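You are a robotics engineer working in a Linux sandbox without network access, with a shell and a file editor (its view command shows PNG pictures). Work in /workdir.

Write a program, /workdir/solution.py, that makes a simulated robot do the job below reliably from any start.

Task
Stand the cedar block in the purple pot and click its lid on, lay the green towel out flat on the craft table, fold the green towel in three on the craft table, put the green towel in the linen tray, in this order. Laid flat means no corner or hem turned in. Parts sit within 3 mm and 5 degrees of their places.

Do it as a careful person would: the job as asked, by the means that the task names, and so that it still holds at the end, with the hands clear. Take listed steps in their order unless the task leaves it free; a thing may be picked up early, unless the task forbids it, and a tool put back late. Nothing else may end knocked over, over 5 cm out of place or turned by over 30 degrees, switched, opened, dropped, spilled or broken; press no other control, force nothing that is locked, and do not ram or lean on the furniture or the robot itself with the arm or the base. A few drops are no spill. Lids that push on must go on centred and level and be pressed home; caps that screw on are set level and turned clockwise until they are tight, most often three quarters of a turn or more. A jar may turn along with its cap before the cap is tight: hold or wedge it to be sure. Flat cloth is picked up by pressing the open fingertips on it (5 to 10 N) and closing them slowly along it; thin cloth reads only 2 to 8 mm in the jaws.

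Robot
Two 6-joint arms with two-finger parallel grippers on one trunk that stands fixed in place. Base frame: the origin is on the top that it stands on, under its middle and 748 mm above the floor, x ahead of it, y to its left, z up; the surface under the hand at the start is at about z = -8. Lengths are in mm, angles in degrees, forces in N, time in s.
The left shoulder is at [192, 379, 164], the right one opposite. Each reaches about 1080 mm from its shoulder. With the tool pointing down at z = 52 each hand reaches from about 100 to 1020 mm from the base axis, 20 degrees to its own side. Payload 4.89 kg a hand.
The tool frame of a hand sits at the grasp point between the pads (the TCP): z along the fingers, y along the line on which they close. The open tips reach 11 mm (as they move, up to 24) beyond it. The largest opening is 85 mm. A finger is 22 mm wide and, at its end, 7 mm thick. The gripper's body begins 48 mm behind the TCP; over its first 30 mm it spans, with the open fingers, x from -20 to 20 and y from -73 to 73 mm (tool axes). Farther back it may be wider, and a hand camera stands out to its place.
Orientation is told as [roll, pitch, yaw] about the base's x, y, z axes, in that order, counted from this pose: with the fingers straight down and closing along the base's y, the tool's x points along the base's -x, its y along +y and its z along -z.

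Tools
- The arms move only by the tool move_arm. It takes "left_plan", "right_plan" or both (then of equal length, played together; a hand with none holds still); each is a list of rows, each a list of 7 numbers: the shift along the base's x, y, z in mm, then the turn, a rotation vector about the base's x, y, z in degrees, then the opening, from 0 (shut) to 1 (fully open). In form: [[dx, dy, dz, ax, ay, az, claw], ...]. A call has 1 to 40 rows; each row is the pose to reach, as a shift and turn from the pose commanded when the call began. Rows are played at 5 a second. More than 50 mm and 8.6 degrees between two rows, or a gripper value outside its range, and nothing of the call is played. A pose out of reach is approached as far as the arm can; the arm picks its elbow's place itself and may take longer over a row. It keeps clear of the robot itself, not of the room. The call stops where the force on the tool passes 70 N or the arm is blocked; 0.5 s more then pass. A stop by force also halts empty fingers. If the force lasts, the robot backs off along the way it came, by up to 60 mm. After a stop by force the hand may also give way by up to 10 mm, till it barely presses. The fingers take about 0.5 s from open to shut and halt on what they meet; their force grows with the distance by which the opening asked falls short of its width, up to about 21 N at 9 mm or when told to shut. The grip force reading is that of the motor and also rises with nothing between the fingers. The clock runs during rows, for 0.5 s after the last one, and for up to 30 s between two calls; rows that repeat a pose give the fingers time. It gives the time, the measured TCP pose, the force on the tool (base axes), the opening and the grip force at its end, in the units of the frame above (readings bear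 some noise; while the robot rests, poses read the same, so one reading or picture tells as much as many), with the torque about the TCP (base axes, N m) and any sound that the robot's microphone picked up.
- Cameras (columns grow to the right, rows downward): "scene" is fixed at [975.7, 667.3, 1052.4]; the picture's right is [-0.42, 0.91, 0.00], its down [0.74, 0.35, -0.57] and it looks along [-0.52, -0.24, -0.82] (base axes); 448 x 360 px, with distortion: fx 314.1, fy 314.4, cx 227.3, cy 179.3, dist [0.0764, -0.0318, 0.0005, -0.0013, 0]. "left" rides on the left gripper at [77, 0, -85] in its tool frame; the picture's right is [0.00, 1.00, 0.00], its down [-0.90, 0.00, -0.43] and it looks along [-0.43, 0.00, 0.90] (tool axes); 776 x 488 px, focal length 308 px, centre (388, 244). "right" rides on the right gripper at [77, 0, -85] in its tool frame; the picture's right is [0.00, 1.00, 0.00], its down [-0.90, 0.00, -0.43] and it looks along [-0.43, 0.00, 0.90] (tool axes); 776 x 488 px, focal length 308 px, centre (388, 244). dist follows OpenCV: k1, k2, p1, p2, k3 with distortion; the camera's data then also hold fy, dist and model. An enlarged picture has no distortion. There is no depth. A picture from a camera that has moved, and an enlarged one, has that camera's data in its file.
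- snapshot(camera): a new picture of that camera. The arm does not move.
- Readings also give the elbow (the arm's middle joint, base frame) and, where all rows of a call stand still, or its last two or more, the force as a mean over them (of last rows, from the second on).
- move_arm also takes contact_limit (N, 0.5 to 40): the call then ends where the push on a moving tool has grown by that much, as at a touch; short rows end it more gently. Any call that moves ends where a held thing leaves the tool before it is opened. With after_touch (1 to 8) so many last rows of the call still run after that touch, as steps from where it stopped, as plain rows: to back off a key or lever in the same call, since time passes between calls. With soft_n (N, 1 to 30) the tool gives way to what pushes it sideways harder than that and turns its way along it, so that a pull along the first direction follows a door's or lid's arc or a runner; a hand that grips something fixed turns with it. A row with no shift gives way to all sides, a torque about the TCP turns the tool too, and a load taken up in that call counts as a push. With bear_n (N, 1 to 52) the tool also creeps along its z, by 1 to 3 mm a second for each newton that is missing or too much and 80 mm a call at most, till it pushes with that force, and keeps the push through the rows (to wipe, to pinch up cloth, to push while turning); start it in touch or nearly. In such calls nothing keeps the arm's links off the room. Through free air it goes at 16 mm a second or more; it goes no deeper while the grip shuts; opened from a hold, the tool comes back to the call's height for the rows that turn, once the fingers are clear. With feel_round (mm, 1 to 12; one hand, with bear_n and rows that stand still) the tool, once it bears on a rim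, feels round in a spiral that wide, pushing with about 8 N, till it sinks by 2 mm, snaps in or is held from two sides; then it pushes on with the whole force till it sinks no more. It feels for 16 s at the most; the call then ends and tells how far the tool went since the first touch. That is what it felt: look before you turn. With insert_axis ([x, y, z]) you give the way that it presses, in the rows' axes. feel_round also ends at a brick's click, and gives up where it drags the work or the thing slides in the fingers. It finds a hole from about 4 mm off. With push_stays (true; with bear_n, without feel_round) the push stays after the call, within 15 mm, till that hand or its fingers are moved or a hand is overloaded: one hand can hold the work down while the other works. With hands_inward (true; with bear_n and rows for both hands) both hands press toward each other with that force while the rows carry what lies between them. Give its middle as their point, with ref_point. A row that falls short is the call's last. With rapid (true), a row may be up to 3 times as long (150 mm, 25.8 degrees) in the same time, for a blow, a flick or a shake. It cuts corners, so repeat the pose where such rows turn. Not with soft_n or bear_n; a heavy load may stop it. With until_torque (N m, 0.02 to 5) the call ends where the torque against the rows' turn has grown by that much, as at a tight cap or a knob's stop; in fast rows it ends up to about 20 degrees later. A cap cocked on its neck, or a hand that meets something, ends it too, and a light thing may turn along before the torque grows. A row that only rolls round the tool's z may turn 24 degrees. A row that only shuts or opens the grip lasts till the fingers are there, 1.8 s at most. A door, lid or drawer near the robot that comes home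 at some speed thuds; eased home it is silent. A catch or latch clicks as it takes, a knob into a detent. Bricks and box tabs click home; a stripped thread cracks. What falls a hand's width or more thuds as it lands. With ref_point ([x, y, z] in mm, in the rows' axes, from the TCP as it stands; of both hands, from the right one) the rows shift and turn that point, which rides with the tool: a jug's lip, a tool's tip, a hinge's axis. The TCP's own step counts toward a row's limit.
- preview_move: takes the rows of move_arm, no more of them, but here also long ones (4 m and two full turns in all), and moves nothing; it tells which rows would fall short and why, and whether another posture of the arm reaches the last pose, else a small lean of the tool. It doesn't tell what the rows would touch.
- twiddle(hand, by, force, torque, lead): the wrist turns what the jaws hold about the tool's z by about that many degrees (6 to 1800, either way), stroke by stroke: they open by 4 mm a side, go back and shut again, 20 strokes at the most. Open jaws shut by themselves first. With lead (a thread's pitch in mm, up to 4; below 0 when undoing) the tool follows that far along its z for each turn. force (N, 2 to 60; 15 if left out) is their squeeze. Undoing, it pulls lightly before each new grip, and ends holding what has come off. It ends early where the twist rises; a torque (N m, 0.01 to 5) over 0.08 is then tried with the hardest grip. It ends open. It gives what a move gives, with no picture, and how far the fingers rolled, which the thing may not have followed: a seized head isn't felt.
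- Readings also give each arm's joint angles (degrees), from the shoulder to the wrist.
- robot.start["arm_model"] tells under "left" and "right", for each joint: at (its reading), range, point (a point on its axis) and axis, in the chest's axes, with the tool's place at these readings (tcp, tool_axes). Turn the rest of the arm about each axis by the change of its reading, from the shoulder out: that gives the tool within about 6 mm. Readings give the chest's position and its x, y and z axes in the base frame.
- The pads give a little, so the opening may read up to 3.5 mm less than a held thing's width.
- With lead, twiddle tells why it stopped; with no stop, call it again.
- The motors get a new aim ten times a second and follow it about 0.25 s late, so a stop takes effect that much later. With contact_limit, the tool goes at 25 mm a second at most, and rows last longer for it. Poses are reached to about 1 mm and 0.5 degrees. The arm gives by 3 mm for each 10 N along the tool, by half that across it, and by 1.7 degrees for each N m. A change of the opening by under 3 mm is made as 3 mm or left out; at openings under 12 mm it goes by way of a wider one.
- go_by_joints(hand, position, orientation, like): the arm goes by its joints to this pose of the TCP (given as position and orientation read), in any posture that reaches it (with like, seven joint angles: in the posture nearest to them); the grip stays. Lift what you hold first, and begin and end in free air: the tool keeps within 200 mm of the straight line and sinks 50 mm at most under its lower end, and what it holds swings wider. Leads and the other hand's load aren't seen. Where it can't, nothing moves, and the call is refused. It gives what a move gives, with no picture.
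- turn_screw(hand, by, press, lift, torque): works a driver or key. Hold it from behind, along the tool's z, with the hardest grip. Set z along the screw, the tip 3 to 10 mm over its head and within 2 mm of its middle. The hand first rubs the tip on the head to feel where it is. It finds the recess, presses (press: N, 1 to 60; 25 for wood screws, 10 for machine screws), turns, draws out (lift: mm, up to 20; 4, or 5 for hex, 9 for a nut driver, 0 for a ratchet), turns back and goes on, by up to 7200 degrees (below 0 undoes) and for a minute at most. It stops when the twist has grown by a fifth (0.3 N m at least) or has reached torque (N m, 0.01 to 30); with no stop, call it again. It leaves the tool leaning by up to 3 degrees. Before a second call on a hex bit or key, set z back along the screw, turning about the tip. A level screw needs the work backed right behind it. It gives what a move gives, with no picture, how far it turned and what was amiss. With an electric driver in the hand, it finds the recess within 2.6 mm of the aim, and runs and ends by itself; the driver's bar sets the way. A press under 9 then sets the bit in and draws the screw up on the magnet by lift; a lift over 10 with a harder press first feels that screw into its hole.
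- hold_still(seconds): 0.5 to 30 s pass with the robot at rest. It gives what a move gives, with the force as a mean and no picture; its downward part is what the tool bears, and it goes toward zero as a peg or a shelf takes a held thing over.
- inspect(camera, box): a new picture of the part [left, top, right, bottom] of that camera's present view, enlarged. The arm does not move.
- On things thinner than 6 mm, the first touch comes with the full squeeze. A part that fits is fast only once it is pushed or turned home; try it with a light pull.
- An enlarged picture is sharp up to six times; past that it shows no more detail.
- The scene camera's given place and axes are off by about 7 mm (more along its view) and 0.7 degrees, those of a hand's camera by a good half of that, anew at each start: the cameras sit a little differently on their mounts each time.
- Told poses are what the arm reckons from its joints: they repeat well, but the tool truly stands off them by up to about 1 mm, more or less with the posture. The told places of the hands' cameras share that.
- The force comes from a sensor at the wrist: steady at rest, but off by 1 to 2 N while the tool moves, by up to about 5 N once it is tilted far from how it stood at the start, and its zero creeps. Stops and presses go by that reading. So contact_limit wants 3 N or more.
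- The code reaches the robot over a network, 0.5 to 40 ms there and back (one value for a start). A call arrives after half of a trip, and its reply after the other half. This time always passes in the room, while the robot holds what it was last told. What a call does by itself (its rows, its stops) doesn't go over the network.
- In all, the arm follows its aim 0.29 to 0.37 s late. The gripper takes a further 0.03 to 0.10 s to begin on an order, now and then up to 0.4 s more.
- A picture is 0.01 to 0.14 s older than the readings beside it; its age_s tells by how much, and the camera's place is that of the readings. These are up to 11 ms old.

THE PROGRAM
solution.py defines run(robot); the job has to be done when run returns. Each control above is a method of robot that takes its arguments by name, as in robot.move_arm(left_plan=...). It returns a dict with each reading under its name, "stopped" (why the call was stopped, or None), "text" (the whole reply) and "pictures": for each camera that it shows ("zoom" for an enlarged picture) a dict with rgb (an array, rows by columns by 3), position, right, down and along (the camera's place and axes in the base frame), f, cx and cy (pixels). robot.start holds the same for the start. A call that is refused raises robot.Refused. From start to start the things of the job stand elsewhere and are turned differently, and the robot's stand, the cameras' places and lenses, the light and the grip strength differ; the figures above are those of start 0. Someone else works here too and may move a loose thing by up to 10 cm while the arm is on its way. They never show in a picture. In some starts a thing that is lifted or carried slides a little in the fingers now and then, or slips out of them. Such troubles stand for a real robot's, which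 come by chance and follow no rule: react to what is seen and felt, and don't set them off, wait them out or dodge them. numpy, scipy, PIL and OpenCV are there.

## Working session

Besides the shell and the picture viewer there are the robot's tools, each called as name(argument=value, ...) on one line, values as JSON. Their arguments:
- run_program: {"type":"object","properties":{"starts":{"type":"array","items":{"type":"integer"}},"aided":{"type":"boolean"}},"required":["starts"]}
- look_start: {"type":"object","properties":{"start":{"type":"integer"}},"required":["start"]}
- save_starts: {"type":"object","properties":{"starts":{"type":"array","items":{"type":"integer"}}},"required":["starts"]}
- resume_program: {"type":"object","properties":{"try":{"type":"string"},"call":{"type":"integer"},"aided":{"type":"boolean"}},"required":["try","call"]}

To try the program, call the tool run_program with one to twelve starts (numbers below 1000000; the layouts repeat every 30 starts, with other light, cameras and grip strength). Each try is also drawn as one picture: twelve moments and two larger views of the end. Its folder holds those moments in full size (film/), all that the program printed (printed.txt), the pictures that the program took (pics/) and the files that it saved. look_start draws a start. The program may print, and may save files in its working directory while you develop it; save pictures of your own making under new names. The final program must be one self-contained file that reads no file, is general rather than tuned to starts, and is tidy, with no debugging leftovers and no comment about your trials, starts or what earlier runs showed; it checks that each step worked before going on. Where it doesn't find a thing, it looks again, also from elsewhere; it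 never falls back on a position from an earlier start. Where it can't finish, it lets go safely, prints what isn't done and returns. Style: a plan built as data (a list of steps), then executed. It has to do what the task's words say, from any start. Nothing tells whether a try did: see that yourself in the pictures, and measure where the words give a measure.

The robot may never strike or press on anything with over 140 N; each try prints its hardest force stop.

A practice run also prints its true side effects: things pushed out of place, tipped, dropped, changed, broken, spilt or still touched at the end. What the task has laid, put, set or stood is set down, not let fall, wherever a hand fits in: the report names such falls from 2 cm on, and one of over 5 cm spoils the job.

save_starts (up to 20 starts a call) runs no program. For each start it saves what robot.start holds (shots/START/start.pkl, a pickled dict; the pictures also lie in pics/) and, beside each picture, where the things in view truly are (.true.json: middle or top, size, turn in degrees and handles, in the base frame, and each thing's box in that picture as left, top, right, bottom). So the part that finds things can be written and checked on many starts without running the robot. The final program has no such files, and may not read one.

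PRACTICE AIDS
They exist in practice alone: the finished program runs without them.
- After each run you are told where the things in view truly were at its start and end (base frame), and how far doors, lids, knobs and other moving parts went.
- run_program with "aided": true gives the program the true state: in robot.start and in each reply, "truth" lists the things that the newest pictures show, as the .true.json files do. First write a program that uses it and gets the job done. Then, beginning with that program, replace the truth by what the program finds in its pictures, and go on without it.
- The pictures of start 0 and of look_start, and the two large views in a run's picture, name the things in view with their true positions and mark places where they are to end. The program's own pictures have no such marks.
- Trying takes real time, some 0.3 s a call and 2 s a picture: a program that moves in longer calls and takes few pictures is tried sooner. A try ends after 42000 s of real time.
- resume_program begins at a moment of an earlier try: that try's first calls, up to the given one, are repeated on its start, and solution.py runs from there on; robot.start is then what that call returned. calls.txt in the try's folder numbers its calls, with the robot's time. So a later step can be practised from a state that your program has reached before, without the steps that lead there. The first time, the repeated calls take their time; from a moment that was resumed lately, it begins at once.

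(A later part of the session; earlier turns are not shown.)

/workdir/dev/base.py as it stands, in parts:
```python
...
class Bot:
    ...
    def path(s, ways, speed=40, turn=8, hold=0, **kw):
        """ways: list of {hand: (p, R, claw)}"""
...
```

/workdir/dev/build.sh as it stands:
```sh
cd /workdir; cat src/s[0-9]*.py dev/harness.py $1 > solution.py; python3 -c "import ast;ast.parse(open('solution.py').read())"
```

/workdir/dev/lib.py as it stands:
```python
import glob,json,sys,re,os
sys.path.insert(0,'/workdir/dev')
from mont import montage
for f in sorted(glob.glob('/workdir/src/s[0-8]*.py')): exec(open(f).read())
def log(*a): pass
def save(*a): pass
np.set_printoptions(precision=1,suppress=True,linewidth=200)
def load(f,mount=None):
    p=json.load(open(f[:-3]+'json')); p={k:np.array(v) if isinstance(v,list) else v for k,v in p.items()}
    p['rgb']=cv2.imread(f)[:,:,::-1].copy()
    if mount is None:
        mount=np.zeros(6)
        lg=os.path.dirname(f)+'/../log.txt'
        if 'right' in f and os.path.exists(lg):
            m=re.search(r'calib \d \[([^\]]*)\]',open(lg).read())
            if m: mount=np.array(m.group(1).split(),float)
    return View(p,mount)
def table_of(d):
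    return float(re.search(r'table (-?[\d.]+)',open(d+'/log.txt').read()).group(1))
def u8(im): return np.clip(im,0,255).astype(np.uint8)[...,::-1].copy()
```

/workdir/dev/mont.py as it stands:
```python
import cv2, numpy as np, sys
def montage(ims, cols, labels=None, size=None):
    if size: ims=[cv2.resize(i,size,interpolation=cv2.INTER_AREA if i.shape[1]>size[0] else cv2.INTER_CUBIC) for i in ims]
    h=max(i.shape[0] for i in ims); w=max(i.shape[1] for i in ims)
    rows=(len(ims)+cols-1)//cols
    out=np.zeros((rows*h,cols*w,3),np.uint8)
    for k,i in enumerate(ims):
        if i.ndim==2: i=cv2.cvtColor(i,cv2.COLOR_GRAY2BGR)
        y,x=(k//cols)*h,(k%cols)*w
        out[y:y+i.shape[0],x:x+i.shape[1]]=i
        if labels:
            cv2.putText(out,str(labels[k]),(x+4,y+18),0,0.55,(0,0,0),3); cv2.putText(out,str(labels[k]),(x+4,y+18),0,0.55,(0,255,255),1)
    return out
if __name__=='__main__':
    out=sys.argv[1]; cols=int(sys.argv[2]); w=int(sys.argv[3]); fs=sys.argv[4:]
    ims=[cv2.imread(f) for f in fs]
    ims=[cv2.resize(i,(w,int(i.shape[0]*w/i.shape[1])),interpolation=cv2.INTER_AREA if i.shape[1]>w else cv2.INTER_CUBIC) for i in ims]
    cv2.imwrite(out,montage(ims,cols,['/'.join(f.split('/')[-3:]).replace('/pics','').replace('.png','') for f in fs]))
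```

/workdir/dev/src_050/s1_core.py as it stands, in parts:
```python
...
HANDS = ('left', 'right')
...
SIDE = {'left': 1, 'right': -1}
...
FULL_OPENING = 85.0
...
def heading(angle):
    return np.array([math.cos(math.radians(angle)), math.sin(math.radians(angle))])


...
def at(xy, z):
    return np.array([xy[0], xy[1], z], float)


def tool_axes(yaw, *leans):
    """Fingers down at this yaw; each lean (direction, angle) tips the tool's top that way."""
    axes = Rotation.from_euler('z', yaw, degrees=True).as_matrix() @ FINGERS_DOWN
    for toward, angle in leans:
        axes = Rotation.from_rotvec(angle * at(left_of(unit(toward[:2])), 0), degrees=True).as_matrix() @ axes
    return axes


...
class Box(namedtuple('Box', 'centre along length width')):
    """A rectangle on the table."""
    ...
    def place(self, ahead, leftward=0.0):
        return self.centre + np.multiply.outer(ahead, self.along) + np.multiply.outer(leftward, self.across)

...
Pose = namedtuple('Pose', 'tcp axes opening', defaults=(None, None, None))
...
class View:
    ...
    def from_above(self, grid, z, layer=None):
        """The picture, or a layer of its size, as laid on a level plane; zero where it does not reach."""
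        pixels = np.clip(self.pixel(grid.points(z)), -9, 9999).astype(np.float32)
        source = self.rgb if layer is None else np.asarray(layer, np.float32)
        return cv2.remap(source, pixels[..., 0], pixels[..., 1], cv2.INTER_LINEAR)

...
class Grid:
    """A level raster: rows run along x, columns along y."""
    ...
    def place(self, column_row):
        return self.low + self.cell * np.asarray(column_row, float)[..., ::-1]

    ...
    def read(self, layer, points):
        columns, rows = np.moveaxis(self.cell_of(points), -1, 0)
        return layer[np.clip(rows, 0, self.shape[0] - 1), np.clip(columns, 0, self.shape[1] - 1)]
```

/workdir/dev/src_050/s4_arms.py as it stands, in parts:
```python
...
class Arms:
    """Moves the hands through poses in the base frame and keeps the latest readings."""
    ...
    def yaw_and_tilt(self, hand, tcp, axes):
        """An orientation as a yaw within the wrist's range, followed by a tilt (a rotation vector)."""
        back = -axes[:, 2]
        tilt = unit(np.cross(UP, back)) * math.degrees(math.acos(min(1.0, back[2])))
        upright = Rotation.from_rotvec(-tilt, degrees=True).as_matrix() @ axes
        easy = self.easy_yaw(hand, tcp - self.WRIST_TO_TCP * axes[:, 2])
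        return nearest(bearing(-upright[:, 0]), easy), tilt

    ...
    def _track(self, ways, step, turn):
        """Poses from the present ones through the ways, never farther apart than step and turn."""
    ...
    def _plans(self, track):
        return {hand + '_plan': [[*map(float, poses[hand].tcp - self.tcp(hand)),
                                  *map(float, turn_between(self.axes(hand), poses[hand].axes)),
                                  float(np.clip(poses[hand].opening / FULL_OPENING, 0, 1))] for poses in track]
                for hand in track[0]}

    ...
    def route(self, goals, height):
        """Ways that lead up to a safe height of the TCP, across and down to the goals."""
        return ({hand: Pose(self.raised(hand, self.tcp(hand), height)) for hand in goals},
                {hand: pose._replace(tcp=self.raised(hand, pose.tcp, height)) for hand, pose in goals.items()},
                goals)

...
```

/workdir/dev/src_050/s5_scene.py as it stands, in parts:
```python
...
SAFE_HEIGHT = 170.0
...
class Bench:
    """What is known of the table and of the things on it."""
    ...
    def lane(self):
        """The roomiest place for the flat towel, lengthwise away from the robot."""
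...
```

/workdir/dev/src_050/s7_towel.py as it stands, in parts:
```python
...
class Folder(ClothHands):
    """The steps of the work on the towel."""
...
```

run_program(starts=[400,401,402,403,404,405,406,407,408,409])

```text
start 400: the program ran to its end; ended at 1447 s after 723 calls; force stops 0; side effects: none; picture: runs/050_start400/film.png
truly, at the start (base frame, mm): moth guard pot middle [288.0, 413.0, 11.0], turned -108.0 degrees; cedar block middle [290.0, 510.0, 13.0], turned -132.0 degrees; vented lid middle [261.0, 332.0, 10.0], turned -108.0 degrees; green towel middle [356.0, 133.0, 15.0], its own corners [[288.0, 101.0, -5.0], [323.0, 28.0, -5.0], [442.0, 1.0, 13.0], [495.0, 283.0, 5.0]], 34% lying open; linen top [339.0, -274.0, -2.0], turned -95.0 degrees; linen tray middle [339.0, -274.0, 10.0], turned -95.0 degrees
truly, at the end (base frame, mm): moth guard pot middle [288.0, 413.0, 11.0], turned -108.0 degrees; vented lid middle [288.0, 413.0, 29.0], turned -109.0 degrees; green towel middle [424.0, 122.0, -4.0], its own corners [[181.0, -26.0, -5.0], [191.0, 257.0, -5.0], [610.0, 147.0, -5.0], [674.0, -21.0, 0.0]], 96% lying open; craft table top [351.0, 90.0, -8.0], turned -91.0 degrees; linen top [339.0, -274.0, -2.0], turned -95.0 degrees; blue sock roll middle [693.0, 258.0, -114.0], turned 62.0 degrees; pink sock roll middle [694.0, 343.0, -114.0], turned 109.0 degrees; sock organiser middle [566.0, 86.0, -119.0], turned -91.0 degrees; beige project tray middle [566.0, 86.0, -135.0], turned -91.0 degrees; long divider middle [561.0, -205.0, -123.0], turned -1.0 degrees; white sock roll middle [696.0, 428.0, -114.0], turned 156.0 degrees; small yellow t-shirt middle [647.0, 524.0, 24.0], its own corners (two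 of the hem, then the upper outer ends) [[568.0, 521.0, -6.0], [641.0, 527.0, -6.0], [695.0, 424.0, -7.0], [594.0, 602.0, -7.0]], the middle of its top edge [731.0, 499.0, -3.0], 21% lying open; long divider middle [560.0, -247.0, -123.0], turned -1.0 degrees; bead organiser red lid middle [851.0, 539.0, 38.0], turned to -0.0 degrees (shut 0.0, open 110.0); swift foot middle [626.0, 85.0, -228.0], turned -91.0 degrees; bead organiser orange lid middle [890.0, 538.0, 38.0], turned to -0.0 degrees (shut 0.0, open 110.0)
truly, parts that move: bead organiser red lid turns from 0 (shut) to 110 (open) degrees: -0 at the start, -0 to -0 on the way, -0 at the end; bead organiser orange lid turns from 0 (shut) to 110 (open) degrees: -0 at the start, -0 to -0 on the way, -0 at the end; bead organiser yellow lid turns from 0 (shut) to 110 (open) degrees: -0 at the start, -0 to -0 on the way, -0 at the end
put it in the linen tray: a pose was out of reach
lay the towel out flat: the corner next to the held one was not found
lay the towel out flat: the corner next to the held one was not found
lay the towel out flat: the corner next to the held one was not found
lay the towel out flat: the towel slipped from the fingers
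lay the towel out flat: the way is barred or out of reach
lay the towel out flat: the way is barred or out of reach
lay the towel out flat: the way is barred or out of reach
lay the towel out flat: the way is barred or out of reach
Not done: lay the towel out flat; fold its far third over; fold its near third over; put it in the linen tray

start 401: the program ran to its end; ended at 373 s after 199 calls; force stops 0; side effects: none; picture: runs/050_start401/film.png
truly, at the start (base frame, mm): moth guard pot middle [294.0, 259.0, 10.0], turned -87.0 degrees; cedar block middle [310.0, 351.0, 12.0], turned -97.0 degrees; vented lid middle [298.0, 175.0, 8.0], turned -87.0 degrees; green towel middle [388.0, -15.0, 14.0], its own corners [[320.0, -47.0, -6.0], [353.0, -120.0, -6.0], [375.0, -117.0, 17.0], [482.0, 138.0, 26.0]], 26% lying open; linen top [376.0, -410.0, -3.0], turned -98.0 degrees; small yellow t-shirt middle [655.0, 361.0, 23.0], its own corners (two of the hem, then the upper outer ends) [[575.0, 362.0, -8.0], [648.0, 365.0, -8.0], [696.0, 259.0, -8.0], [606.0, 442.0, -8.0]], the middle of its top edge [736.0, 332.0, -4.0], 21% lying open; little grey board middle [294.0, 259.0, -4.0], turned -87.0 degrees; linen tray middle [376.0, -410.0, 8.0], turned -98.0 degrees; pink sock roll middle [691.0, 178.0, -115.0], turned 106.0 degrees
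truly, at the end (base frame, mm): moth guard pot middle [294.0, 260.0, 10.0], turned -86.0 degrees; vented lid middle [294.0, 260.0, 27.0], turned -86.0 degrees; green towel middle [378.0, -420.0, 8.0], its own corners [[512.0, -523.0, 7.0], [229.0, -482.0, 11.0], [238.0, -336.0, 7.0], [528.0, -379.0, 23.0]], 33% lying open; craft table top [334.0, -55.0, -9.0], turned -94.0 degrees; linen top [376.0, -411.0, -3.0], turned -98.0 degrees; linen tray middle [376.0, -411.0, 8.0], turned -98.0 degrees; small yellow t-shirt middle [655.0, 361.0, 23.0], its own corners (two of the hem, then the upper outer ends) [[575.0, 362.0, -8.0], [648.0, 365.0, -8.0], [696.0, 259.0, -8.0], [606.0, 442.0, -8.0]], the middle of its top edge [736.0, 332.0, -4.0], 21% lying open; little grey board middle [294.0, 259.0, -4.0], turned -87.0 degrees
truly, parts that move: bead organiser red lid turns from 0 (shut) to 110 (open) degrees: -0 at the start, -0 to -0 on the way, -0 at the end; bead organiser orange lid turns from 0 (shut) to 110 (open) degrees: -0 at the start, -0 to -0 on the way, -0 at the end; bead organiser yellow lid turns from 0 (shut) to 110 (open) degrees: -0 at the start, -0 to -0 on the way, -0 at the end
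All steps are done.

start 402: the program ran to its end; ended at 337 s after 191 calls; force stops 0; side effects: none; picture: runs/050_start402/film.png
truly, at the start (base frame, mm): moth guard pot middle [307.0, 386.0, 17.0], turned -93.0 degrees; cedar block middle [296.0, 493.0, 19.0], turned -146.0 degrees; vented lid middle [307.0, 309.0, 15.0], turned -89.0 degrees; green towel middle [394.0, 147.0, 21.0], its own corners [[322.0, 124.0, 1.0], [348.0, 46.0, 1.0], [443.0, 12.0, 15.0], [557.0, 271.0, 13.0]], 33% lying open; craft table top [355.0, 74.0, -2.0], turned -95.0 degrees; linen top [387.0, -296.0, 4.0], turned -106.0 degrees; linen tray middle [387.0, -296.0, 15.0], turned -106.0 degrees
truly, at the end (base frame, mm): moth guard pot middle [307.0, 386.0, 17.0], turned -93.0 degrees; vented lid middle [307.0, 386.0, 34.0], turned -90.0 degrees; green towel middle [391.0, -300.0, 15.0], its own corners [[503.0, -423.0, 31.0], [233.0, -341.0, 21.0], [266.0, -194.0, 15.0], [551.0, -278.0, 15.0]], 34% lying open; craft table top [355.0, 74.0, -2.0], turned -95.0 degrees; linen top [387.0, -296.0, 4.0], turned -106.0 degrees; linen tray middle [387.0, -296.0, 15.0], turned -106.0 degrees; small yellow t-shirt middle [682.0, 485.0, 30.0], its own corners (two of the hem, then the upper outer ends) [[603.0, 488.0, -1.0], [675.0, 490.0, -1.0], [722.0, 382.0, -1.0], [634.0, 567.0, -1.0]], the middle of its top edge [763.0, 455.0, 3.0], 21% lying open; little grey board middle [307.0, 394.0, 3.0], turned -89.0 degrees
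truly, parts that move: bead organiser red lid turns from 0 (shut) to 110 (open) degrees: -0 at the start, -0 to -0 on the way, -0 at the end; bead organiser orange lid turns from 0 (shut) to 110 (open) degrees: -0 at the start, -0 to -0 on the way, -0 at the end
All steps are done.

start 403: the program ran to its end; ended at 327 s after 209 calls; force stops 0; side effects: none; picture: runs/050_start403/film.png
truly, at the start (base frame, mm): moth guard pot middle [226.0, 311.0, 19.0], turned -88.0 degrees; cedar block middle [203.0, 401.0, 21.0], turned 40.0 degrees; vented lid middle [228.0, 226.0, 17.0], turned -88.0 degrees; green towel middle [398.0, 38.0, 22.0], its own corners [[333.0, -2.0, 3.0], [380.0, -70.0, 3.0], [502.0, -74.0, 28.0], [510.0, 210.0, 15.0]], 33% lying open; linen top [501.0, -331.0, 6.0], turned -93.0 degrees; linen tray middle [501.0, -331.0, 17.0], turned -93.0 degrees; sock organiser middle [530.0, 17.0, -111.0], turned -86.0 degrees; beige project tray middle [530.0, 17.0, -127.0], turned -86.0 degrees
truly, at the end (base frame, mm): moth guard pot middle [226.0, 311.0, 19.0], turned -88.0 degrees; vented lid middle [226.0, 311.0, 36.0], turned -88.0 degrees; green towel middle [508.0, -331.0, 16.0], its own corners [[639.0, -430.0, 25.0], [361.0, -400.0, 38.0], [366.0, -249.0, 15.0], [662.0, -281.0, 14.0]], 34% lying open; craft table top [316.0, 0.0, 0.0], turned -86.0 degrees; linen top [501.0, -331.0, 6.0], turned -93.0 degrees; small yellow t-shirt middle [569.0, 461.0, 32.0], its own corners (two of the hem, then the upper outer ends) [[490.0, 450.0, 1.0], [562.0, 464.0, 1.0], [625.0, 366.0, 1.0], [508.0, 533.0, 1.0]], the middle of its top edge [654.0, 445.0, 5.0], 21% lying open; linen tray middle [501.0, -331.0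, 17.0], turned -93.0 degrees
truly, parts that move: bead organiser red lid turns from 0 (shut) to 110 (open) degrees: -0 at the start, -0 to -0 on the way, -0 at the end; bead organiser orange lid turns from 0 (shut) to 110 (open) degrees: -0 at the start, -0 to -0 on the way, -0 at the end
All steps are done.

start 404: the program ran to its end; ended at 342 s after 198 calls; force stops 0; side effects: none; picture: runs/050_start404/film.png
truly, at the start (base frame, mm): moth guard pot middle [291.0, 324.0, 13.0], turned -94.0 degrees; cedar block middle [312.0, 386.0, 15.0], turned 178.0 degrees; vented lid middle [285.0, 240.0, 12.0], turned -94.0 degrees; green towel middle [360.0, 59.0, 16.0], its own corners [[290.0, 24.0, -3.0], [331.0, -48.0, -3.0], [358.0, -31.0, 13.0], [499.0, 203.0, 9.0]], 28% lying open; craft table top [319.0, -8.0, -6.0], turned -94.0 degrees; linen top [395.0, -367.0, 0.0], turned -107.0 degrees; small yellow t-shirt middle [635.0, 412.0, 26.0], its own corners (two of the hem, then the upper outer ends) [[556.0, 412.0, -5.0], [629.0, 416.0, -5.0], [678.0, 310.0, -5.0], [586.0, 492.0, -5.0]], the middle of its top edge [717.0, 383.0, -1.0], 21% lying open; bead organiser red lid middle [839.0, 417.0, 40.0], turned to -0.0 degrees (shut 0.0, open 110.0); little grey board middle [291.0, 324.0, 0.0], turned -94.0 degrees; bead organiser orange lid middle [879.0, 415.0, 40.0], turned to -0.0 degrees (shut 0.0, open 110.0); bead organiser yellow lid middle [918.0, 412.0, 40.0], turned to -0.0 degrees (shut 0.0, open 110.0)
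truly, at the end (base frame, mm): moth guard pot middle [291.0, 324.0, 13.0], turned -94.0 degrees; vented lid middle [291.0, 324.0, 31.0], turned -94.0 degrees; green towel middle [395.0, -372.0, 10.0], its own corners [[508.0, -491.0, 25.0], [241.0, -399.0, 38.0], [273.0, -276.0, 9.0], [551.0, -354.0, 20.0]], 33% lying open; craft table top [319.0, -8.0, -6.0], turned -94.0 degrees; linen top [395.0, -367.0, 0.0], turned -107.0 degrees; linen tray middle [395.0, -367.0, 12.0], turned -107.0 degrees; small yellow t-shirt middle [635.0, 412.0, 26.0], its own corners (two of the hem, then the upper outer ends) [[556.0, 412.0, -5.0], [629.0, 416.0, -5.0], [678.0, 310.0, -5.0], [586.0, 492.0, -5.0]], the middle of its top edge [717.0, 383.0, -1.0], 21% lying open; little grey board middle [291.0, 324.0, 0.0], turned -94.0 degrees
truly, parts that move: bead organiser red lid turns from 0 (shut) to 110 (open) degrees: -0 at the start, -0 to -0 on the way, -0 at the end; bead organiser orange lid turns from 0 (shut) to 110 (open) degrees: -0 at the start, -0 to -0 on the way, -0 at the end; bead organiser yellow lid turns from 0 (shut) to 110 (open) degrees: -0 at the start, -0 to -0 on the way, -0 at the end; bead organiser green lid turns from 0 (shut) to 110 (open) degrees: -0 at the start, -0 to -0 on the way, -0 at the end
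All steps are done.

start 405: the program ran to its end; ended at 332 s after 184 calls; force stops 0; side effects: none; picture: runs/050_start405/film.png
truly, at the start (base frame, mm): moth guard pot middle [277.0, 295.0, 12.0], turned -174.0 degrees; cedar block middle [282.0, 363.0, 14.0], turned -90.0 degrees; vented lid middle [281.0, 198.0, 11.0], turned -90.0 degrees; green towel middle [406.0, 35.0, 14.0], its own corners [[354.0, -20.0, -4.0], [419.0, -78.0, -4.0], [447.0, -25.0, -2.0], [470.0, 234.0, 7.0]], 31% lying open; linen top [535.0, -358.0, -1.0], turned -84.0 degrees; small yellow t-shirt middle [602.0, 432.0, 25.0], its own corners (two of the hem, then the upper outer ends) [[524.0, 422.0, -6.0], [595.0, 435.0, -6.0], [659.0, 338.0, -6.0], [541.0, 505.0, -6.0]], the middle of its top edge [687.0, 416.0, -2.0], 21% lying open; bead organiser red lid middle [803.0, 467.0, 39.0], turned to -0.0 degrees (shut 0.0, open 110.0); bead organiser orange lid middle [843.0, 470.0, 39.0], turned to -0.0 degrees (shut 0.0, open 110.0); bead organiser yellow lid middle [882.0, 474.0, 39.0], turned to -0.0 degrees (shut 0.0, open 110.0); linen tray middle [535.0, -358.0, 11.0], turned -84.0 degrees; bead organiser middle [902.0, 477.0, 25.0], turned 5.0 degrees; bead organiser green lid middle [922.0, 477.0, 39.0], turned to -0.0 degrees (shut 0.0, open 110.0); white sock roll middle [660.0, 342.0, -113.0], turned 162.0 degrees; bead organiser blue lid middle [961.0, 480.0, 39.0], turned to -0.0 degrees (shut 0.0, open 110.0); pink sock roll middle [666.0, 258.0, -113.0], turned 115.0 degrees; bead organiser purple lid middle [1001.0, 483.0, 39.0], turned to -0.0 degrees (shut 0.0, open 110.0)
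truly, at the end (base frame, mm): moth guard pot middle [277.0, 296.0, 12.0], turned -174.0 degrees; vented lid middle [277.0, 296.0, 30.0], turned -95.0 degrees; green towel middle [545.0, -365.0, 9.0], its own corners [[691.0, -443.0, 21.0], [404.0, -449.0, 19.0], [396.0, -299.0, 11.0], [688.0, -295.0, 9.0]], 33% lying open; craft table top [350.0, -29.0, -7.0], turned -85.0 degrees; linen top [535.0, -358.0, -1.0], turned -84.0 degrees; linen tray middle [535.0, -358.0, 11.0], turned -84.0 degrees; small yellow t-shirt middle [602.0, 432.0, 25.0], its own corners (two of the hem, then the upper outer ends) [[524.0, 422.0, -6.0], [595.0, 435.0, -6.0], [659.0, 338.0, -6.0], [541.0, 505.0, -6.0]], the middle of its top edge [687.0, 416.0, -2.0], 21% lying open; little grey board middle [281.0, 283.0, -1.0], turned -90.0 degrees
truly, parts that move: bead organiser red lid turns from 0 (shut) to 110 (open) degrees: -0 at the start, -0 to -0 on the way, -0 at the end; bead organiser orange lid turns from 0 (shut) to 110 (open) degrees: -0 at the start, -0 to -0 on the way, -0 at the end; bead organiser yellow lid turns from 0 (shut) to 110 (open) degrees: -0 at the start, -0 to -0 on the way, -0 at the end; bead organiser green lid turns from 0 (shut) to 110 (open) degrees: -0 at the start, -0 to -0 on the way, -0 at the end; bead organiser blue lid turns from 0 (shut) to 110 (open) degrees: -0 at the start, -0 to -0 on the way, -0 at the end; bead organiser purple lid turns from 0 (shut) to 110 (open) degrees: -0 at the start, -0 to -0 on the way, -0 at the end
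All steps are done.

start 406: the program ran to its end; ended at 342 s after 198 calls; force stops 0; side effects: none; picture: runs/050_start406/film.png
truly, at the start (base frame, mm): moth guard pot middle [273.0, 333.0, 16.0], turned -99.0 degrees; cedar block middle [286.0, 411.0, 18.0], turned -99.0 degrees; vented lid middle [260.0, 249.0, 15.0], turned -99.0 degrees; green towel middle [416.0, 45.0, 19.0], its own corners [[347.0, 15.0, 0.0], [378.0, -60.0, 0.0], [470.0, -84.0, 19.0], [566.0, 178.0, 15.0]], 32% lying open; linen top [383.0, -319.0, 3.0], turned -96.0 degrees; linen tray middle [383.0, -319.0, 15.0], turned -96.0 degrees
truly, at the end (base frame, mm): moth guard pot middle [273.0, 335.0, 16.0], turned -99.0 degrees; vented lid middle [273.0, 335.0, 34.0], turned -96.0 degrees; green towel middle [387.0, -317.0, 13.0], its own corners [[525.0, -411.0, 28.0], [239.0, -383.0, 28.0], [252.0, -232.0, 18.0], [533.0, -269.0, 24.0]], 33% lying open; craft table top [350.0, 6.0, -3.0], turned -90.0 degrees; linen top [383.0, -319.0, 3.0], turned -96.0 degrees; linen tray middle [383.0, -319.0, 15.0], turned -96.0 degrees; small yellow t-shirt middle [641.0, 443.0, 29.0], its own corners (two of the hem, then the upper outer ends) [[562.0, 439.0, -1.0], [634.0, 447.0, -1.0], [690.0, 344.0, -2.0], [587.0, 520.0, -2.0]], the middle of its top edge [725.0, 420.0, 2.0], 21% lying open; little grey board middle [273.0, 333.0, 3.0], turned -99.0 degrees
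truly, parts that move: bead organiser red lid turns from 0 (shut) to 110 (open) degrees: -0 at the start, -0 to -0 on the way, -0 at the end; bead organiser orange lid turns from 0 (shut) to 110 (open) degrees: -0 at the start, -0 to -0 on the way, -0 at the end; bead organiser yellow lid turns from 0 (shut) to 110 (open) degrees: -0 at the start, -0 to -0 on the way, -0 at the end; bead organiser green lid turns from 0 (shut) to 110 (open) degrees: -0 at the start, -0 to -0 on the way, -0 at the end
stand the cedar block in the pot: what was held slipped from the fingers
All steps are done.

start 407: the program ran to its end; ended at 322 s after 191 calls; force stops 0; side effects: none; picture: runs/050_start407/film.png
truly, at the start (base frame, mm): moth guard pot middle [277.0, 421.0, 13.0], turned -100.0 degrees; cedar block middle [291.0, 500.0, 15.0], turned -100.0 degrees; vented lid middle [249.0, 338.0, 11.0], turned 37.0 degrees; green towel middle [353.0, 148.0, 17.0], its own corners [[281.0, 125.0, -4.0], [306.0, 47.0, -4.0], [335.0, 64.0, 28.0], [515.0, 271.0, 13.0]], 28% lying open; craft table top [337.0, 100.0, -6.0], turned -93.0 degrees; linen top [346.0, -267.0, 0.0], turned -85.0 degrees; linen tray middle [346.0, -267.0, 11.0], turned -85.0 degrees; beige project tray middle [551.0, 89.0, -133.0], turned -93.0 degrees
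truly, at the end (base frame, mm): moth guard pot middle [278.0, 422.0, 13.0], turned -100.0 degrees; vented lid middle [278.0, 422.0, 30.0], turned 37.0 degrees; green towel middle [346.0, -273.0, 10.0], its own corners [[498.0, -342.0, 20.0], [210.0, -362.0, 16.0], [191.0, -222.0, 8.0], [483.0, -195.0, 13.0]], 33% lying open; craft table top [337.0, 100.0, -6.0], turned -93.0 degrees; linen top [346.0, -267.0, 0.0], turned -85.0 degrees; linen tray middle [346.0, -267.0, 11.0], turned -85.0 degrees; small yellow t-shirt middle [647.0, 524.0, 25.0], its own corners (two of the hem, then the upper outer ends) [[568.0, 524.0, -5.0], [640.0, 528.0, -5.0], [691.0, 423.0, -5.0], [596.0, 604.0, -5.0]], the middle of its top edge [729.0, 497.0, -1.0], 21% lying open; little grey board middle [277.0, 421.0, -1.0], turned -100.0 degrees
truly, parts that move: bead organiser red lid turns from 0 (shut) to 110 (open) degrees: -0 at the start, -0 to -0 on the way, -0 at the end; bead organiser orange lid turns from 0 (shut) to 110 (open) degrees: -0 at the start, -0 to -0 on the way, -0 at the end; bead organiser yellow lid turns from 0 (shut) to 110 (open) degrees: -0 at the start, -0 to -0 on the way, -0 at the end; bead organiser green lid turns from 0 (shut) to 110 (open) degrees: -0 at the start, -0 to -0 on the way, -0 at the end
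All steps are done.

start 408: the program ran to its end; ended at 389 s after 218 calls; force stops 0; side effects: none; picture: runs/050_start408/film.png
truly, at the start (base frame, mm): moth guard pot middle [259.0, 295.0, 15.0], turned -90.0 degrees; cedar block middle [282.0, 358.0, 17.0], turned 20.0 degrees; vented lid middle [259.0, 210.0, 14.0], turned -90.0 degrees; green towel middle [277.0, -1.0, 18.0], its own corners [[207.0, -35.0, -1.0], [244.0, -107.0, -1.0], [362.0, -126.0, 23.0], [411.0, 153.0, 7.0]], 34% lying open; craft table top [311.0, -35.0, -4.0], turned -90.0 degrees; linen top [379.0, -396.0, 2.0], turned -81.0 degrees; small yellow t-shirt middle [596.0, 407.0, 28.0], its own corners (two of the hem, then the upper outer ends) [[517.0, 401.0, -2.0], [589.0, 410.0, -2.0], [646.0, 308.0, -3.0], [541.0, 483.0, -3.0]], the middle of its top edge [680.0, 384.0, 1.0], 21% lying open; bead organiser red lid middle [799.0, 427.0, 42.0], turned to -0.0 degrees (shut 0.0, open 110.0); bead organiser orange lid middle [839.0, 427.0, 42.0], turned to -0.0 degrees (shut 0.0, open 110.0); linen tray middle [379.0, -396.0, 14.0], turned -81.0 degrees; bead organiser yellow lid middle [878.0, 427.0, 42.0], turned to -0.0 degrees (shut 0.0, open 110.0); bead organiser middle [898.0, 429.0, 28.0], turned 0.0 degrees; bead organiser green lid middle [918.0, 427.0, 42.0], turned to -0.0 degrees (shut 0.0, open 110.0); beige project tray middle [526.0, -33.0, -131.0], turned -90.0 degrees; bead organiser blue lid middle [958.0, 428.0, 42.0], turned to -0.0 degrees (shut 0.0, open 110.0)
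truly, at the end (base frame, mm): moth guard pot middle [259.0, 296.0, 15.0], turned -90.0 degrees; vented lid middle [259.0, 296.0, 33.0], turned -90.0 degrees; green towel middle [383.0, -407.0, 12.0], its own corners [[537.0, -465.0, 30.0], [247.0, -496.0, 23.0], [228.0, -366.0, 12.0], [518.0, -346.0, 29.0]], 34% lying open; craft table top [311.0, -35.0, -4.0], turned -90.0 degrees; linen top [379.0, -396.0, 2.0], turned -81.0 degrees; linen tray middle [379.0, -396.0, 14.0], turned -81.0 degrees; small yellow t-shirt middle [596.0, 407.0, 28.0], its own corners (two of the hem, then the upper outer ends) [[517.0, 401.0, -2.0], [589.0, 410.0, -2.0], [646.0, 308.0, -3.0], [541.0, 483.0, -3.0]], the middle of its top edge [680.0, 384.0, 1.0], 21% lying open; little grey board middle [259.0, 295.0, 2.0], turned -90.0 degrees
truly, parts that move: bead organiser red lid turns from 0 (shut) to 110 (open) degrees: -0 at the start, -0 to -0 on the way, -0 at the end; bead organiser orange lid turns from 0 (shut) to 110 (open) degrees: -0 at the start, -0 to -0 on the way, -0 at the end; bead organiser yellow lid turns from 0 (shut) to 110 (open) degrees: -0 at the start, -0 to -0 on the way, -0 at the end; bead organiser green lid turns from 0 (shut) to 110 (open) degrees: -0 at the start, -0 to -0 on the way, -0 at the end; bead organiser blue lid turns from 0 (shut) to 110 (open) degrees: -0 at the start, -0 to -0 on the way, -0 at the end
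All steps are done.

start 409: the program ran to its end; ended at 354 s after 199 calls; force stops 0; side effects: none; picture: runs/050_start409/film.png
truly, at the start (base frame, mm): moth guard pot middle [308.0, 258.0, 11.0], turned 174.0 degrees; cedar block middle [325.0, 321.0, 13.0], turned -106.0 degrees; vented lid middle [279.0, 163.0, 9.0], turned -106.0 degrees; green towel middle [388.0, -51.0, 14.0], its own corners [[314.0, -70.0, -5.0], [334.0, -148.0, -5.0], [442.0, -196.0, 12.0], [550.0, 67.0, 9.0]], 34% lying open; linen top [354.0, -458.0, -2.0], turned -86.0 degrees; small yellow t-shirt middle [671.0, 307.0, 24.0], its own corners (two of the hem, then the upper outer ends) [[591.0, 313.0, -7.0], [664.0, 312.0, -7.0], [707.0, 203.0, -7.0], [626.0, 390.0, -7.0]], the middle of its top edge [751.0, 275.0, -3.0], 21% lying open; linen tray middle [354.0, -458.0, 9.0], turned -86.0 degrees; little grey board middle [302.0, 244.0, -3.0], turned -106.0 degrees; sock organiser middle [545.0, -120.0, -119.0], turned -97.0 degrees; beige project tray middle [545.0, -120.0, -135.0], turned -97.0 degrees
truly, at the end (base frame, mm): moth guard pot middle [308.0, 259.0, 11.0], turned 174.0 degrees; vented lid middle [308.0, 259.0, 28.0], turned -106.0 degrees; green towel middle [353.0, -464.0, 7.0], its own corners [[509.0, -532.0, 23.0], [218.0, -553.0, 11.0], [200.0, -405.0, 9.0], [491.0, -386.0, 7.0]], 34% lying open; craft table top [331.0, -94.0, -8.0], turned -97.0 degrees; linen top [354.0, -458.0, -2.0], turned -86.0 degrees; linen tray middle [354.0, -458.0, 9.0], turned -86.0 degrees; little grey board middle [302.0, 244.0, -3.0], turned -106.0 degrees; small yellow t-shirt middle [671.0, 307.0, 24.0], its own corners (two of the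 hem, then the upper outer ends) [[591.0, 313.0, -7.0], [664.0, 312.0, -7.0], [707.0, 203.0, -7.0], [626.0, 390.0, -7.0]], the middle of its top edge [751.0, 275.0, -3.0], 21% lying open
truly, parts that move: bead organiser red lid turns from 0 (shut) to 110 (open) degrees: -0 at the start, -0 to -0 on the way, -0 at the end; bead organiser orange lid turns from 0 (shut) to 110 (open) degrees: -0 at the start, -0 to -0 on the way, -0 at the end; bead organiser yellow lid turns from 0 (shut) to 110 (open) degrees: -0 at the start, -0 to -0 on the way, -0 at the end
All steps are done.
```

```bash
cd /workdir; grep -n "log(" solution.py; ls runs/050_start400 runs/050_start400/film; head -3 runs/050_start400/calls.txt; sed -n 160,215p runs/050_start400/calls.txt | cut -c1-200
```

```text
245:    logs = np.log(cv2.GaussianBlur(image, (0, 0), blur) + 6.0)
runs/050_start400:
calls.txt
film
film.png
pics
printed.txt
solution.py

runs/050_start400/film:
00_0s.png
01_41s.png
02_94s.png
03_141s.png
04_236s.png
05_333s.png
06_518s.png
07_715s.png
08_881s.png
09_1033s.png
10_1275s.png
11_1447s.png
1 4.5 s move_arm
2 4.5 s snapshot
3 4.5 s snapshot
160 255.9 s move_arm
161 255.9 s preview_move
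162 258.5 s move_arm
163 258.5 s snapshot
164 258.7 s preview_move
165 262.1 s move_arm
166 263.7 s move_arm
167 267.2 s move_arm
168 272.2 s move_arm
169 273.7 s move_arm
170 276.4 s move_arm
171 276.4 s preview_move
172 279.2 s move_arm
173 279.2 s preview_move
174 281.9 s move_arm
175 281.9 s snapshot
176 282.0 s preview_move
177 285.0 s move_arm
178 285.1 s snapshot
179 285.2 s preview_move
180 288.2 s move_arm
181 288.2 s snapshot
182 288.4 s preview_move
183 291.4 s move_arm
184 293.0 s move_arm
185 296.6 s move_arm
186 303.9 s move_arm
187 303.9 s snapshot
188 303.9 s snapshot
189 304.3 s preview_move
190 310.7 s move_arm
191 312.6 s move_arm
192 313.8 s move_arm
193 313.8 s preview_move
194 315.4 s move_arm
195 316.7 s move_arm
196 316.7 s preview_move
197 318.3 s move_arm
198 318.3 s preview_move
199 323.5 s move_arm
200 323.6 s preview_move
201 328.4 s move_arm
202 328.4 s snapshot
203 332.9 s move_arm
204 332.9 s snapshot
205 333.0 s snapshot
206 333.4 s preview_move
207 336.3 s move_arm
208 336.5 s preview_move
209 340.7 s move_arm
210 344.2 s move_arm
211 345.4 s move_arm
212 346.6 s move_arm
213 347.8 s move_arm
214 351.4 s move_arm
215 355.1 s move_arm
```

View /workdir/runs/050_start400/film.png

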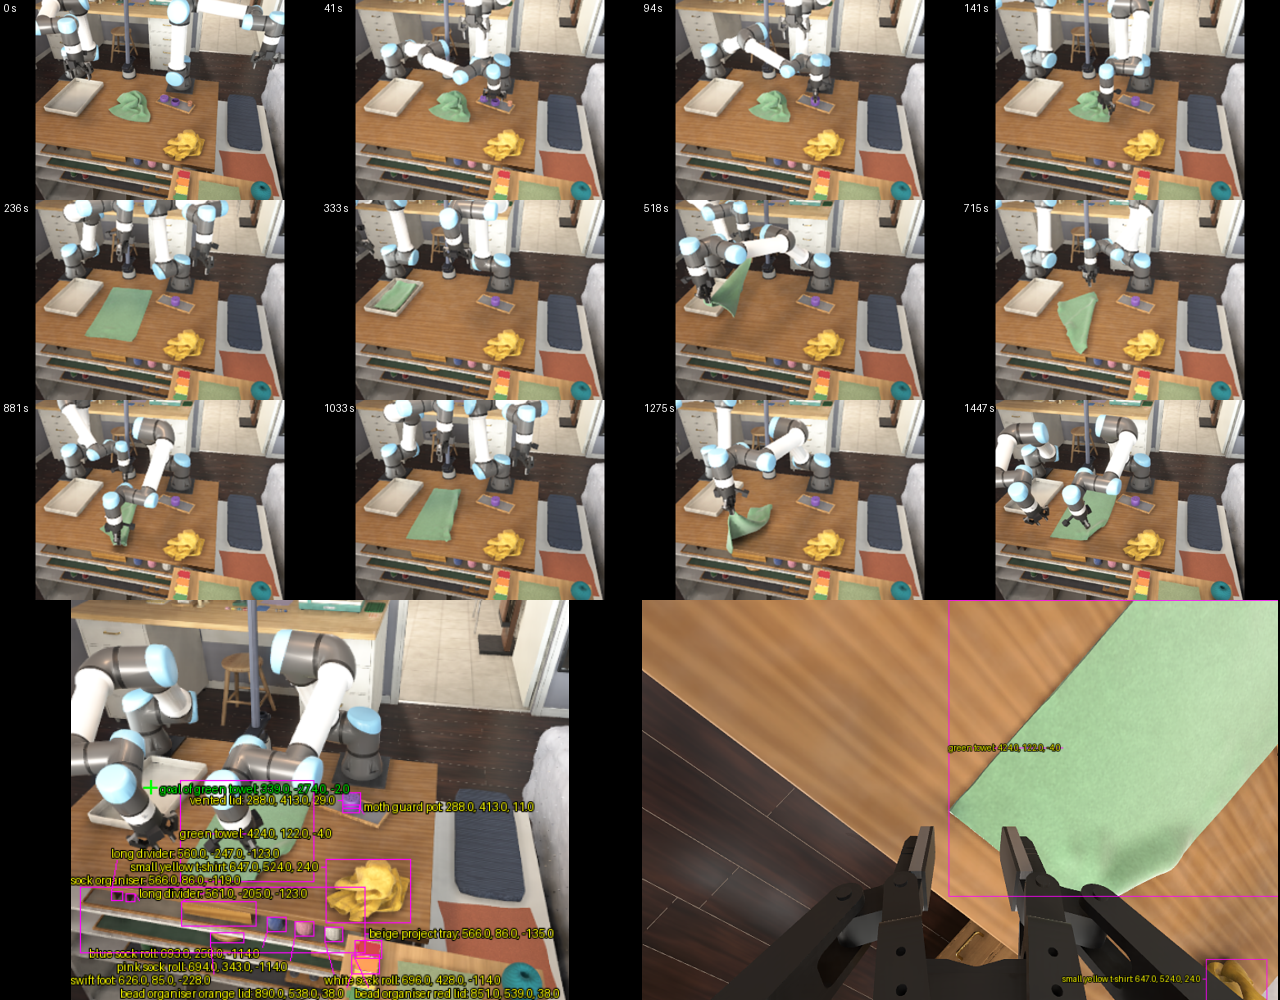

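```bash
cd /workdir; ls runs/050_start400/pics | grep png | wc -l; ls runs/050_start400/pics | grep png | tail -5; grep -c snapshot runs/050_start400/calls.txt; grep -l "arm_model" dev/*.py; cat dev/w.py | head -40; python3 - <<'EOF'
import json,glob
for f in sorted(glob.glob('runs/050_start400/pics/*.json'))[-3:]: print(f, json.load(open(f)).keys())
EOF
```

```text
80
670_left.png
681_right.png
699_left.png
717_right.png
730_right.png
77
dev/final_038.py
dev/final_050.py

def run(robot):
    arms = Arms(robot); bench = Bench(arms); f = Folder(arms, bench)
    bench.table = -5; bench.top = Box(np.array([360., -50]), heading(0), 720, 1200)
    f.lane = Box(np.array([420., 0]), heading(0), 500, 300)
    bench.survey()
    def why(*ways):
        t = robot.preview_move(**arms._plans(arms._track(ways, 250.0, 45.0)))['text']
        return '.' if 'every row is in reach' in t else 'A' if 'other arm' in t else 'J' if 'joint' in t else 'R' if 'robot' in t else '?'
    for holder in HANDS:
      helper = OTHER[holder]; S = SIDE[holder]
      for h in HANDS: f.stand_aside(h)
      f.face(holder, -f.lane.along); f.face(helper, f.lane.along)
      for low in (260, 70):
        for fy in (-130, -10, 110):
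          arms.move({holder: f.pose(holder, (745, S * fy), low + 30 * (low < 100), -f.lane.along)})
          out = []
          for h in (116, 5):
            for x in (280, 380, 480):
              out.append(''.join(why({helper: f.pose(helper, (x, S * (fy + dy)), h, heading(0), 4, 54)}) for dy in range(-40, 201, 40)))
            out.append('|')
          print(holder, low, fy, *out)
runs/050_start400/pics/699_left.json dict_keys(['position', 'right', 'down', 'along', 'f', 'cx', 'cy', 'age_s'])
runs/050_start400/pics/717_right.json dict_keys(['position', 'right', 'down', 'along', 'f', 'cx', 'cy', 'age_s'])
runs/050_start400/pics/730_right.json dict_keys(['position', 'right', 'down', 'along', 'f', 'cx', 'cy', 'age_s'])
```

```bash
cd /workdir; cat > dev/tv.py <<'EOF'
# top views of all pictures of a try from a number on:  tv.py folder first [last]
exec(open('/workdir/dev/lib.py').read())
d=sys.argv[1]; a=int(sys.argv[2]); b=int(sys.argv[3]) if len(sys.argv)>3 else 9999
ims=[];lab=[]
for f in sorted(glob.glob(d+'/pics/*t.png')):
    n=int(os.path.basename(f).split('_')[0])
    if a<=n<=b:
        v=load(f); g=Grid((80,-350),(800,420),3.6); ims.append(u8(v.from_above(g,0))); lab.append(os.path.basename(f)[:5])
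cv2.imwrite('/workdir/view/a.png',montage(ims,7,lab)); print(len(ims))
EOF
python3 dev/tv.py runs/050_start400 200
```

```text
51
```

View /workdir/view/a.png

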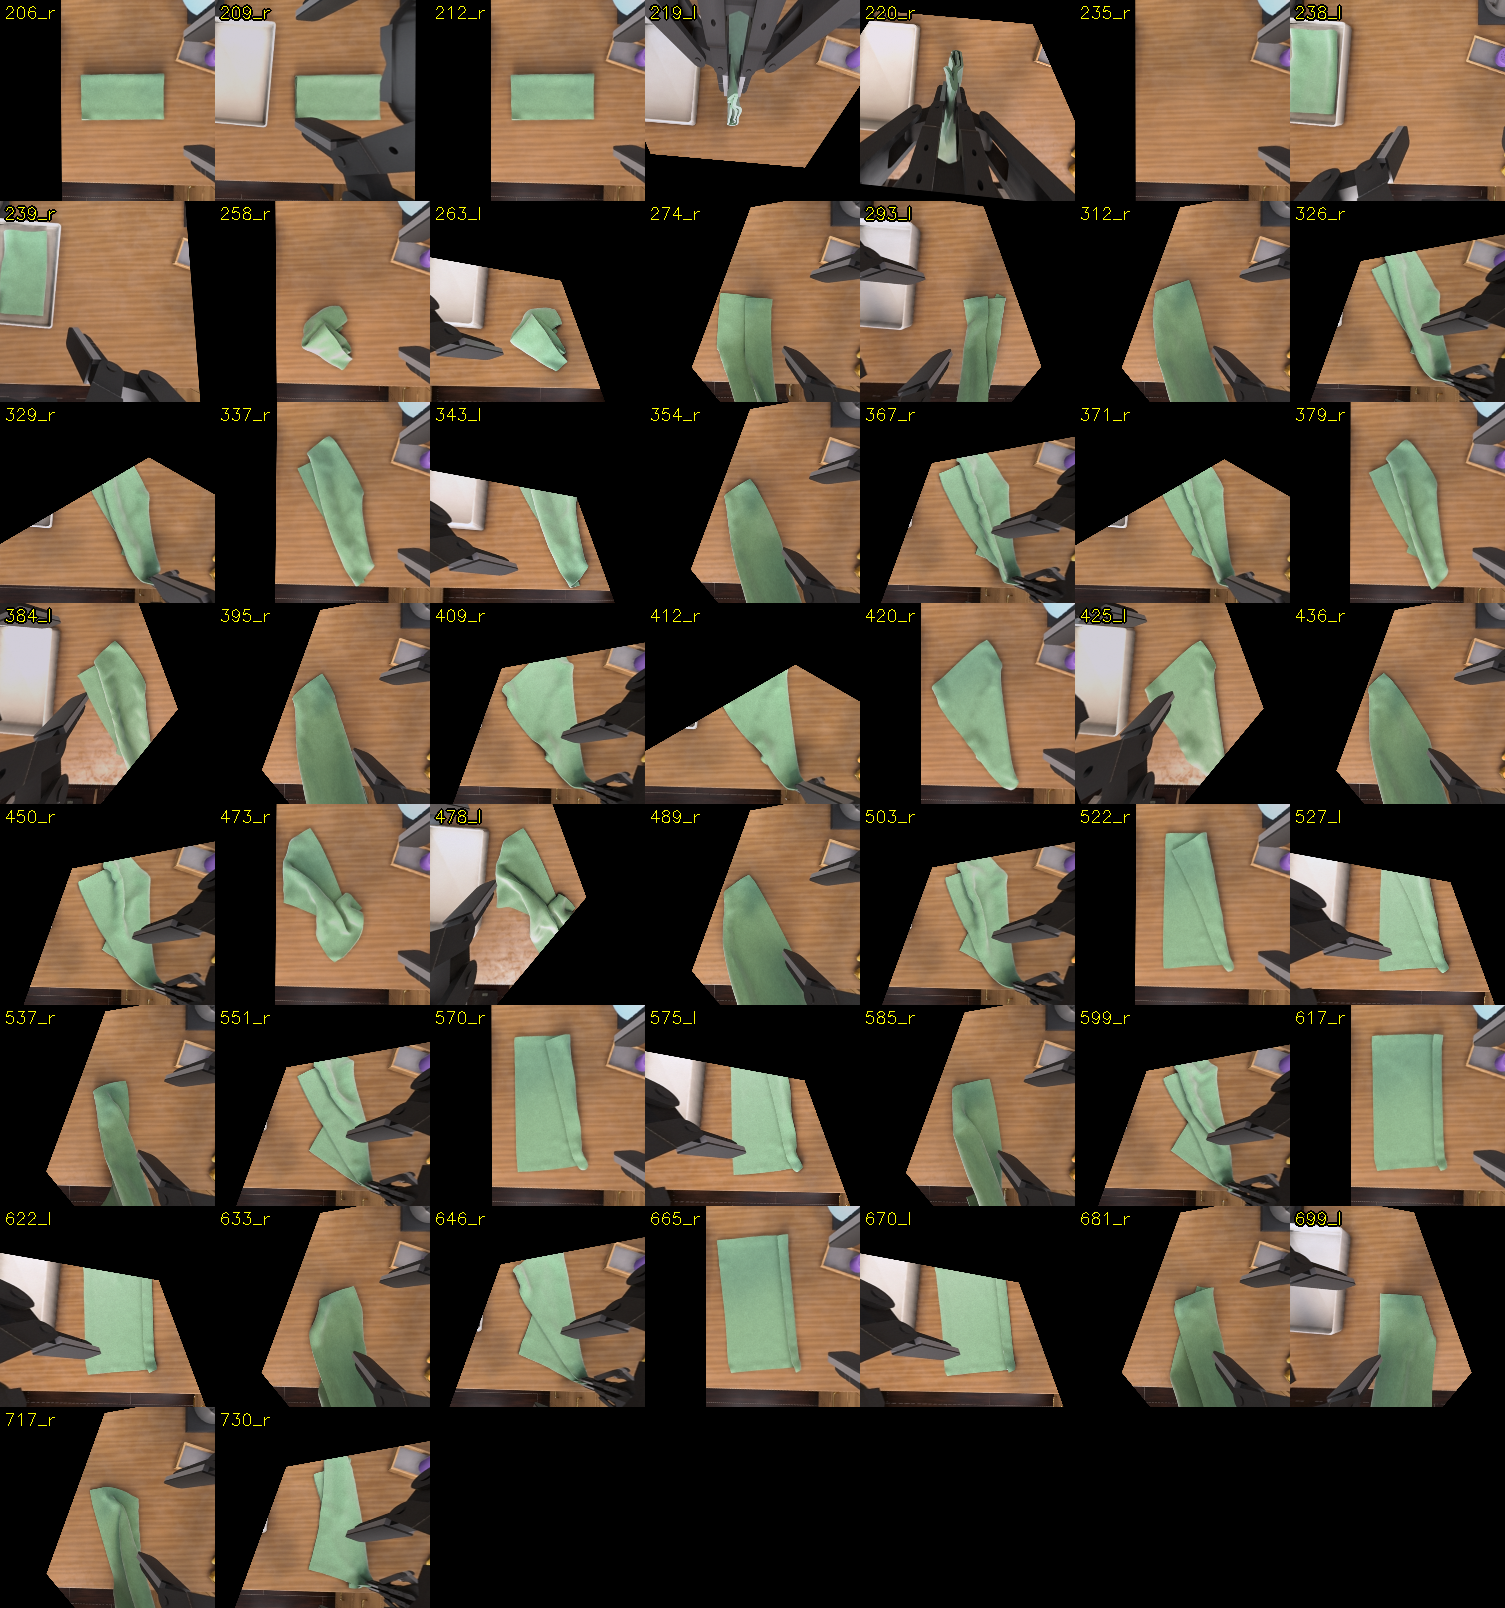

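```bash
cd /workdir; tail -32 runs/050_start400/calls.txt | tr '\n' ';'; cat > dev/w.py <<'EOF'

def run(robot):
    s = robot.start
    print({k: v for k, v in s.items() if 'joint' in k or 'position' in k or 'orient' in k}, 'arm_model' in s)
    print(s['text'][:900])
    s.setdefault('arm_model', {'left': {'point': [[60, 420]]}, 'right': {'point': [[60, -420]]}})
    arms = Arms(robot); bench = Bench(arms); f = Folder(arms, bench)
    bench.table = -8
    f.lane = Box(np.array([430., 110]), heading(0), 500, 300)
    for hand in HANDS:
        pose = Pose(at(f.lane.place(20, SIDE[hand] * 480), 380), tool_axes(-SIDE[hand] * 45), FULL_OPENING)
        ways = arms.route({hand: pose}, bench.table + SAFE_HEIGHT)
        tr = arms._track(ways, 250.0, 45.0)
        print(hand, [(p[hand].tcp, round(arms.yaw_and_tilt(hand, p[hand].tcp, p[hand].axes)[0])) for p in tr])
        print(robot.preview_move(**arms._plans(tr))['text'][:900])
EOF
sh dev/build.sh dev/w.py
```

```text
692 1434.4 s preview_move;693 1435.2 s move_arm;694 1435.3 s preview_move;695 1435.3 s preview_move;696 1435.3 s preview_move;697 1435.3 s preview_move;698 1436.3 s move_arm;699 1436.3 s preview_move;700 1437.1 s move_arm;701 1438.2 s move_arm;702 1438.2 s preview_move;703 1439.0 s move_arm;704 1439.0 s preview_move;705 1439.0 s preview_move;706 1439.0 s preview_move;707 1439.0 s preview_move;708 1440.1 s move_arm;709 1440.1 s preview_move;710 1440.9 s move_arm;711 1441.9 s move_arm;712 1441.9 s preview_move;713 1442.8 s move_arm;714 1442.8 s preview_move;715 1442.8 s preview_move;716 1442.8 s preview_move;717 1442.8 s preview_move;718 1443.8 s move_arm;719 1443.8 s preview_move;720 1444.6 s move_arm;721 1445.7 s move_arm;722 1445.7 s preview_move;723 1446.5 s move_arm;
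```

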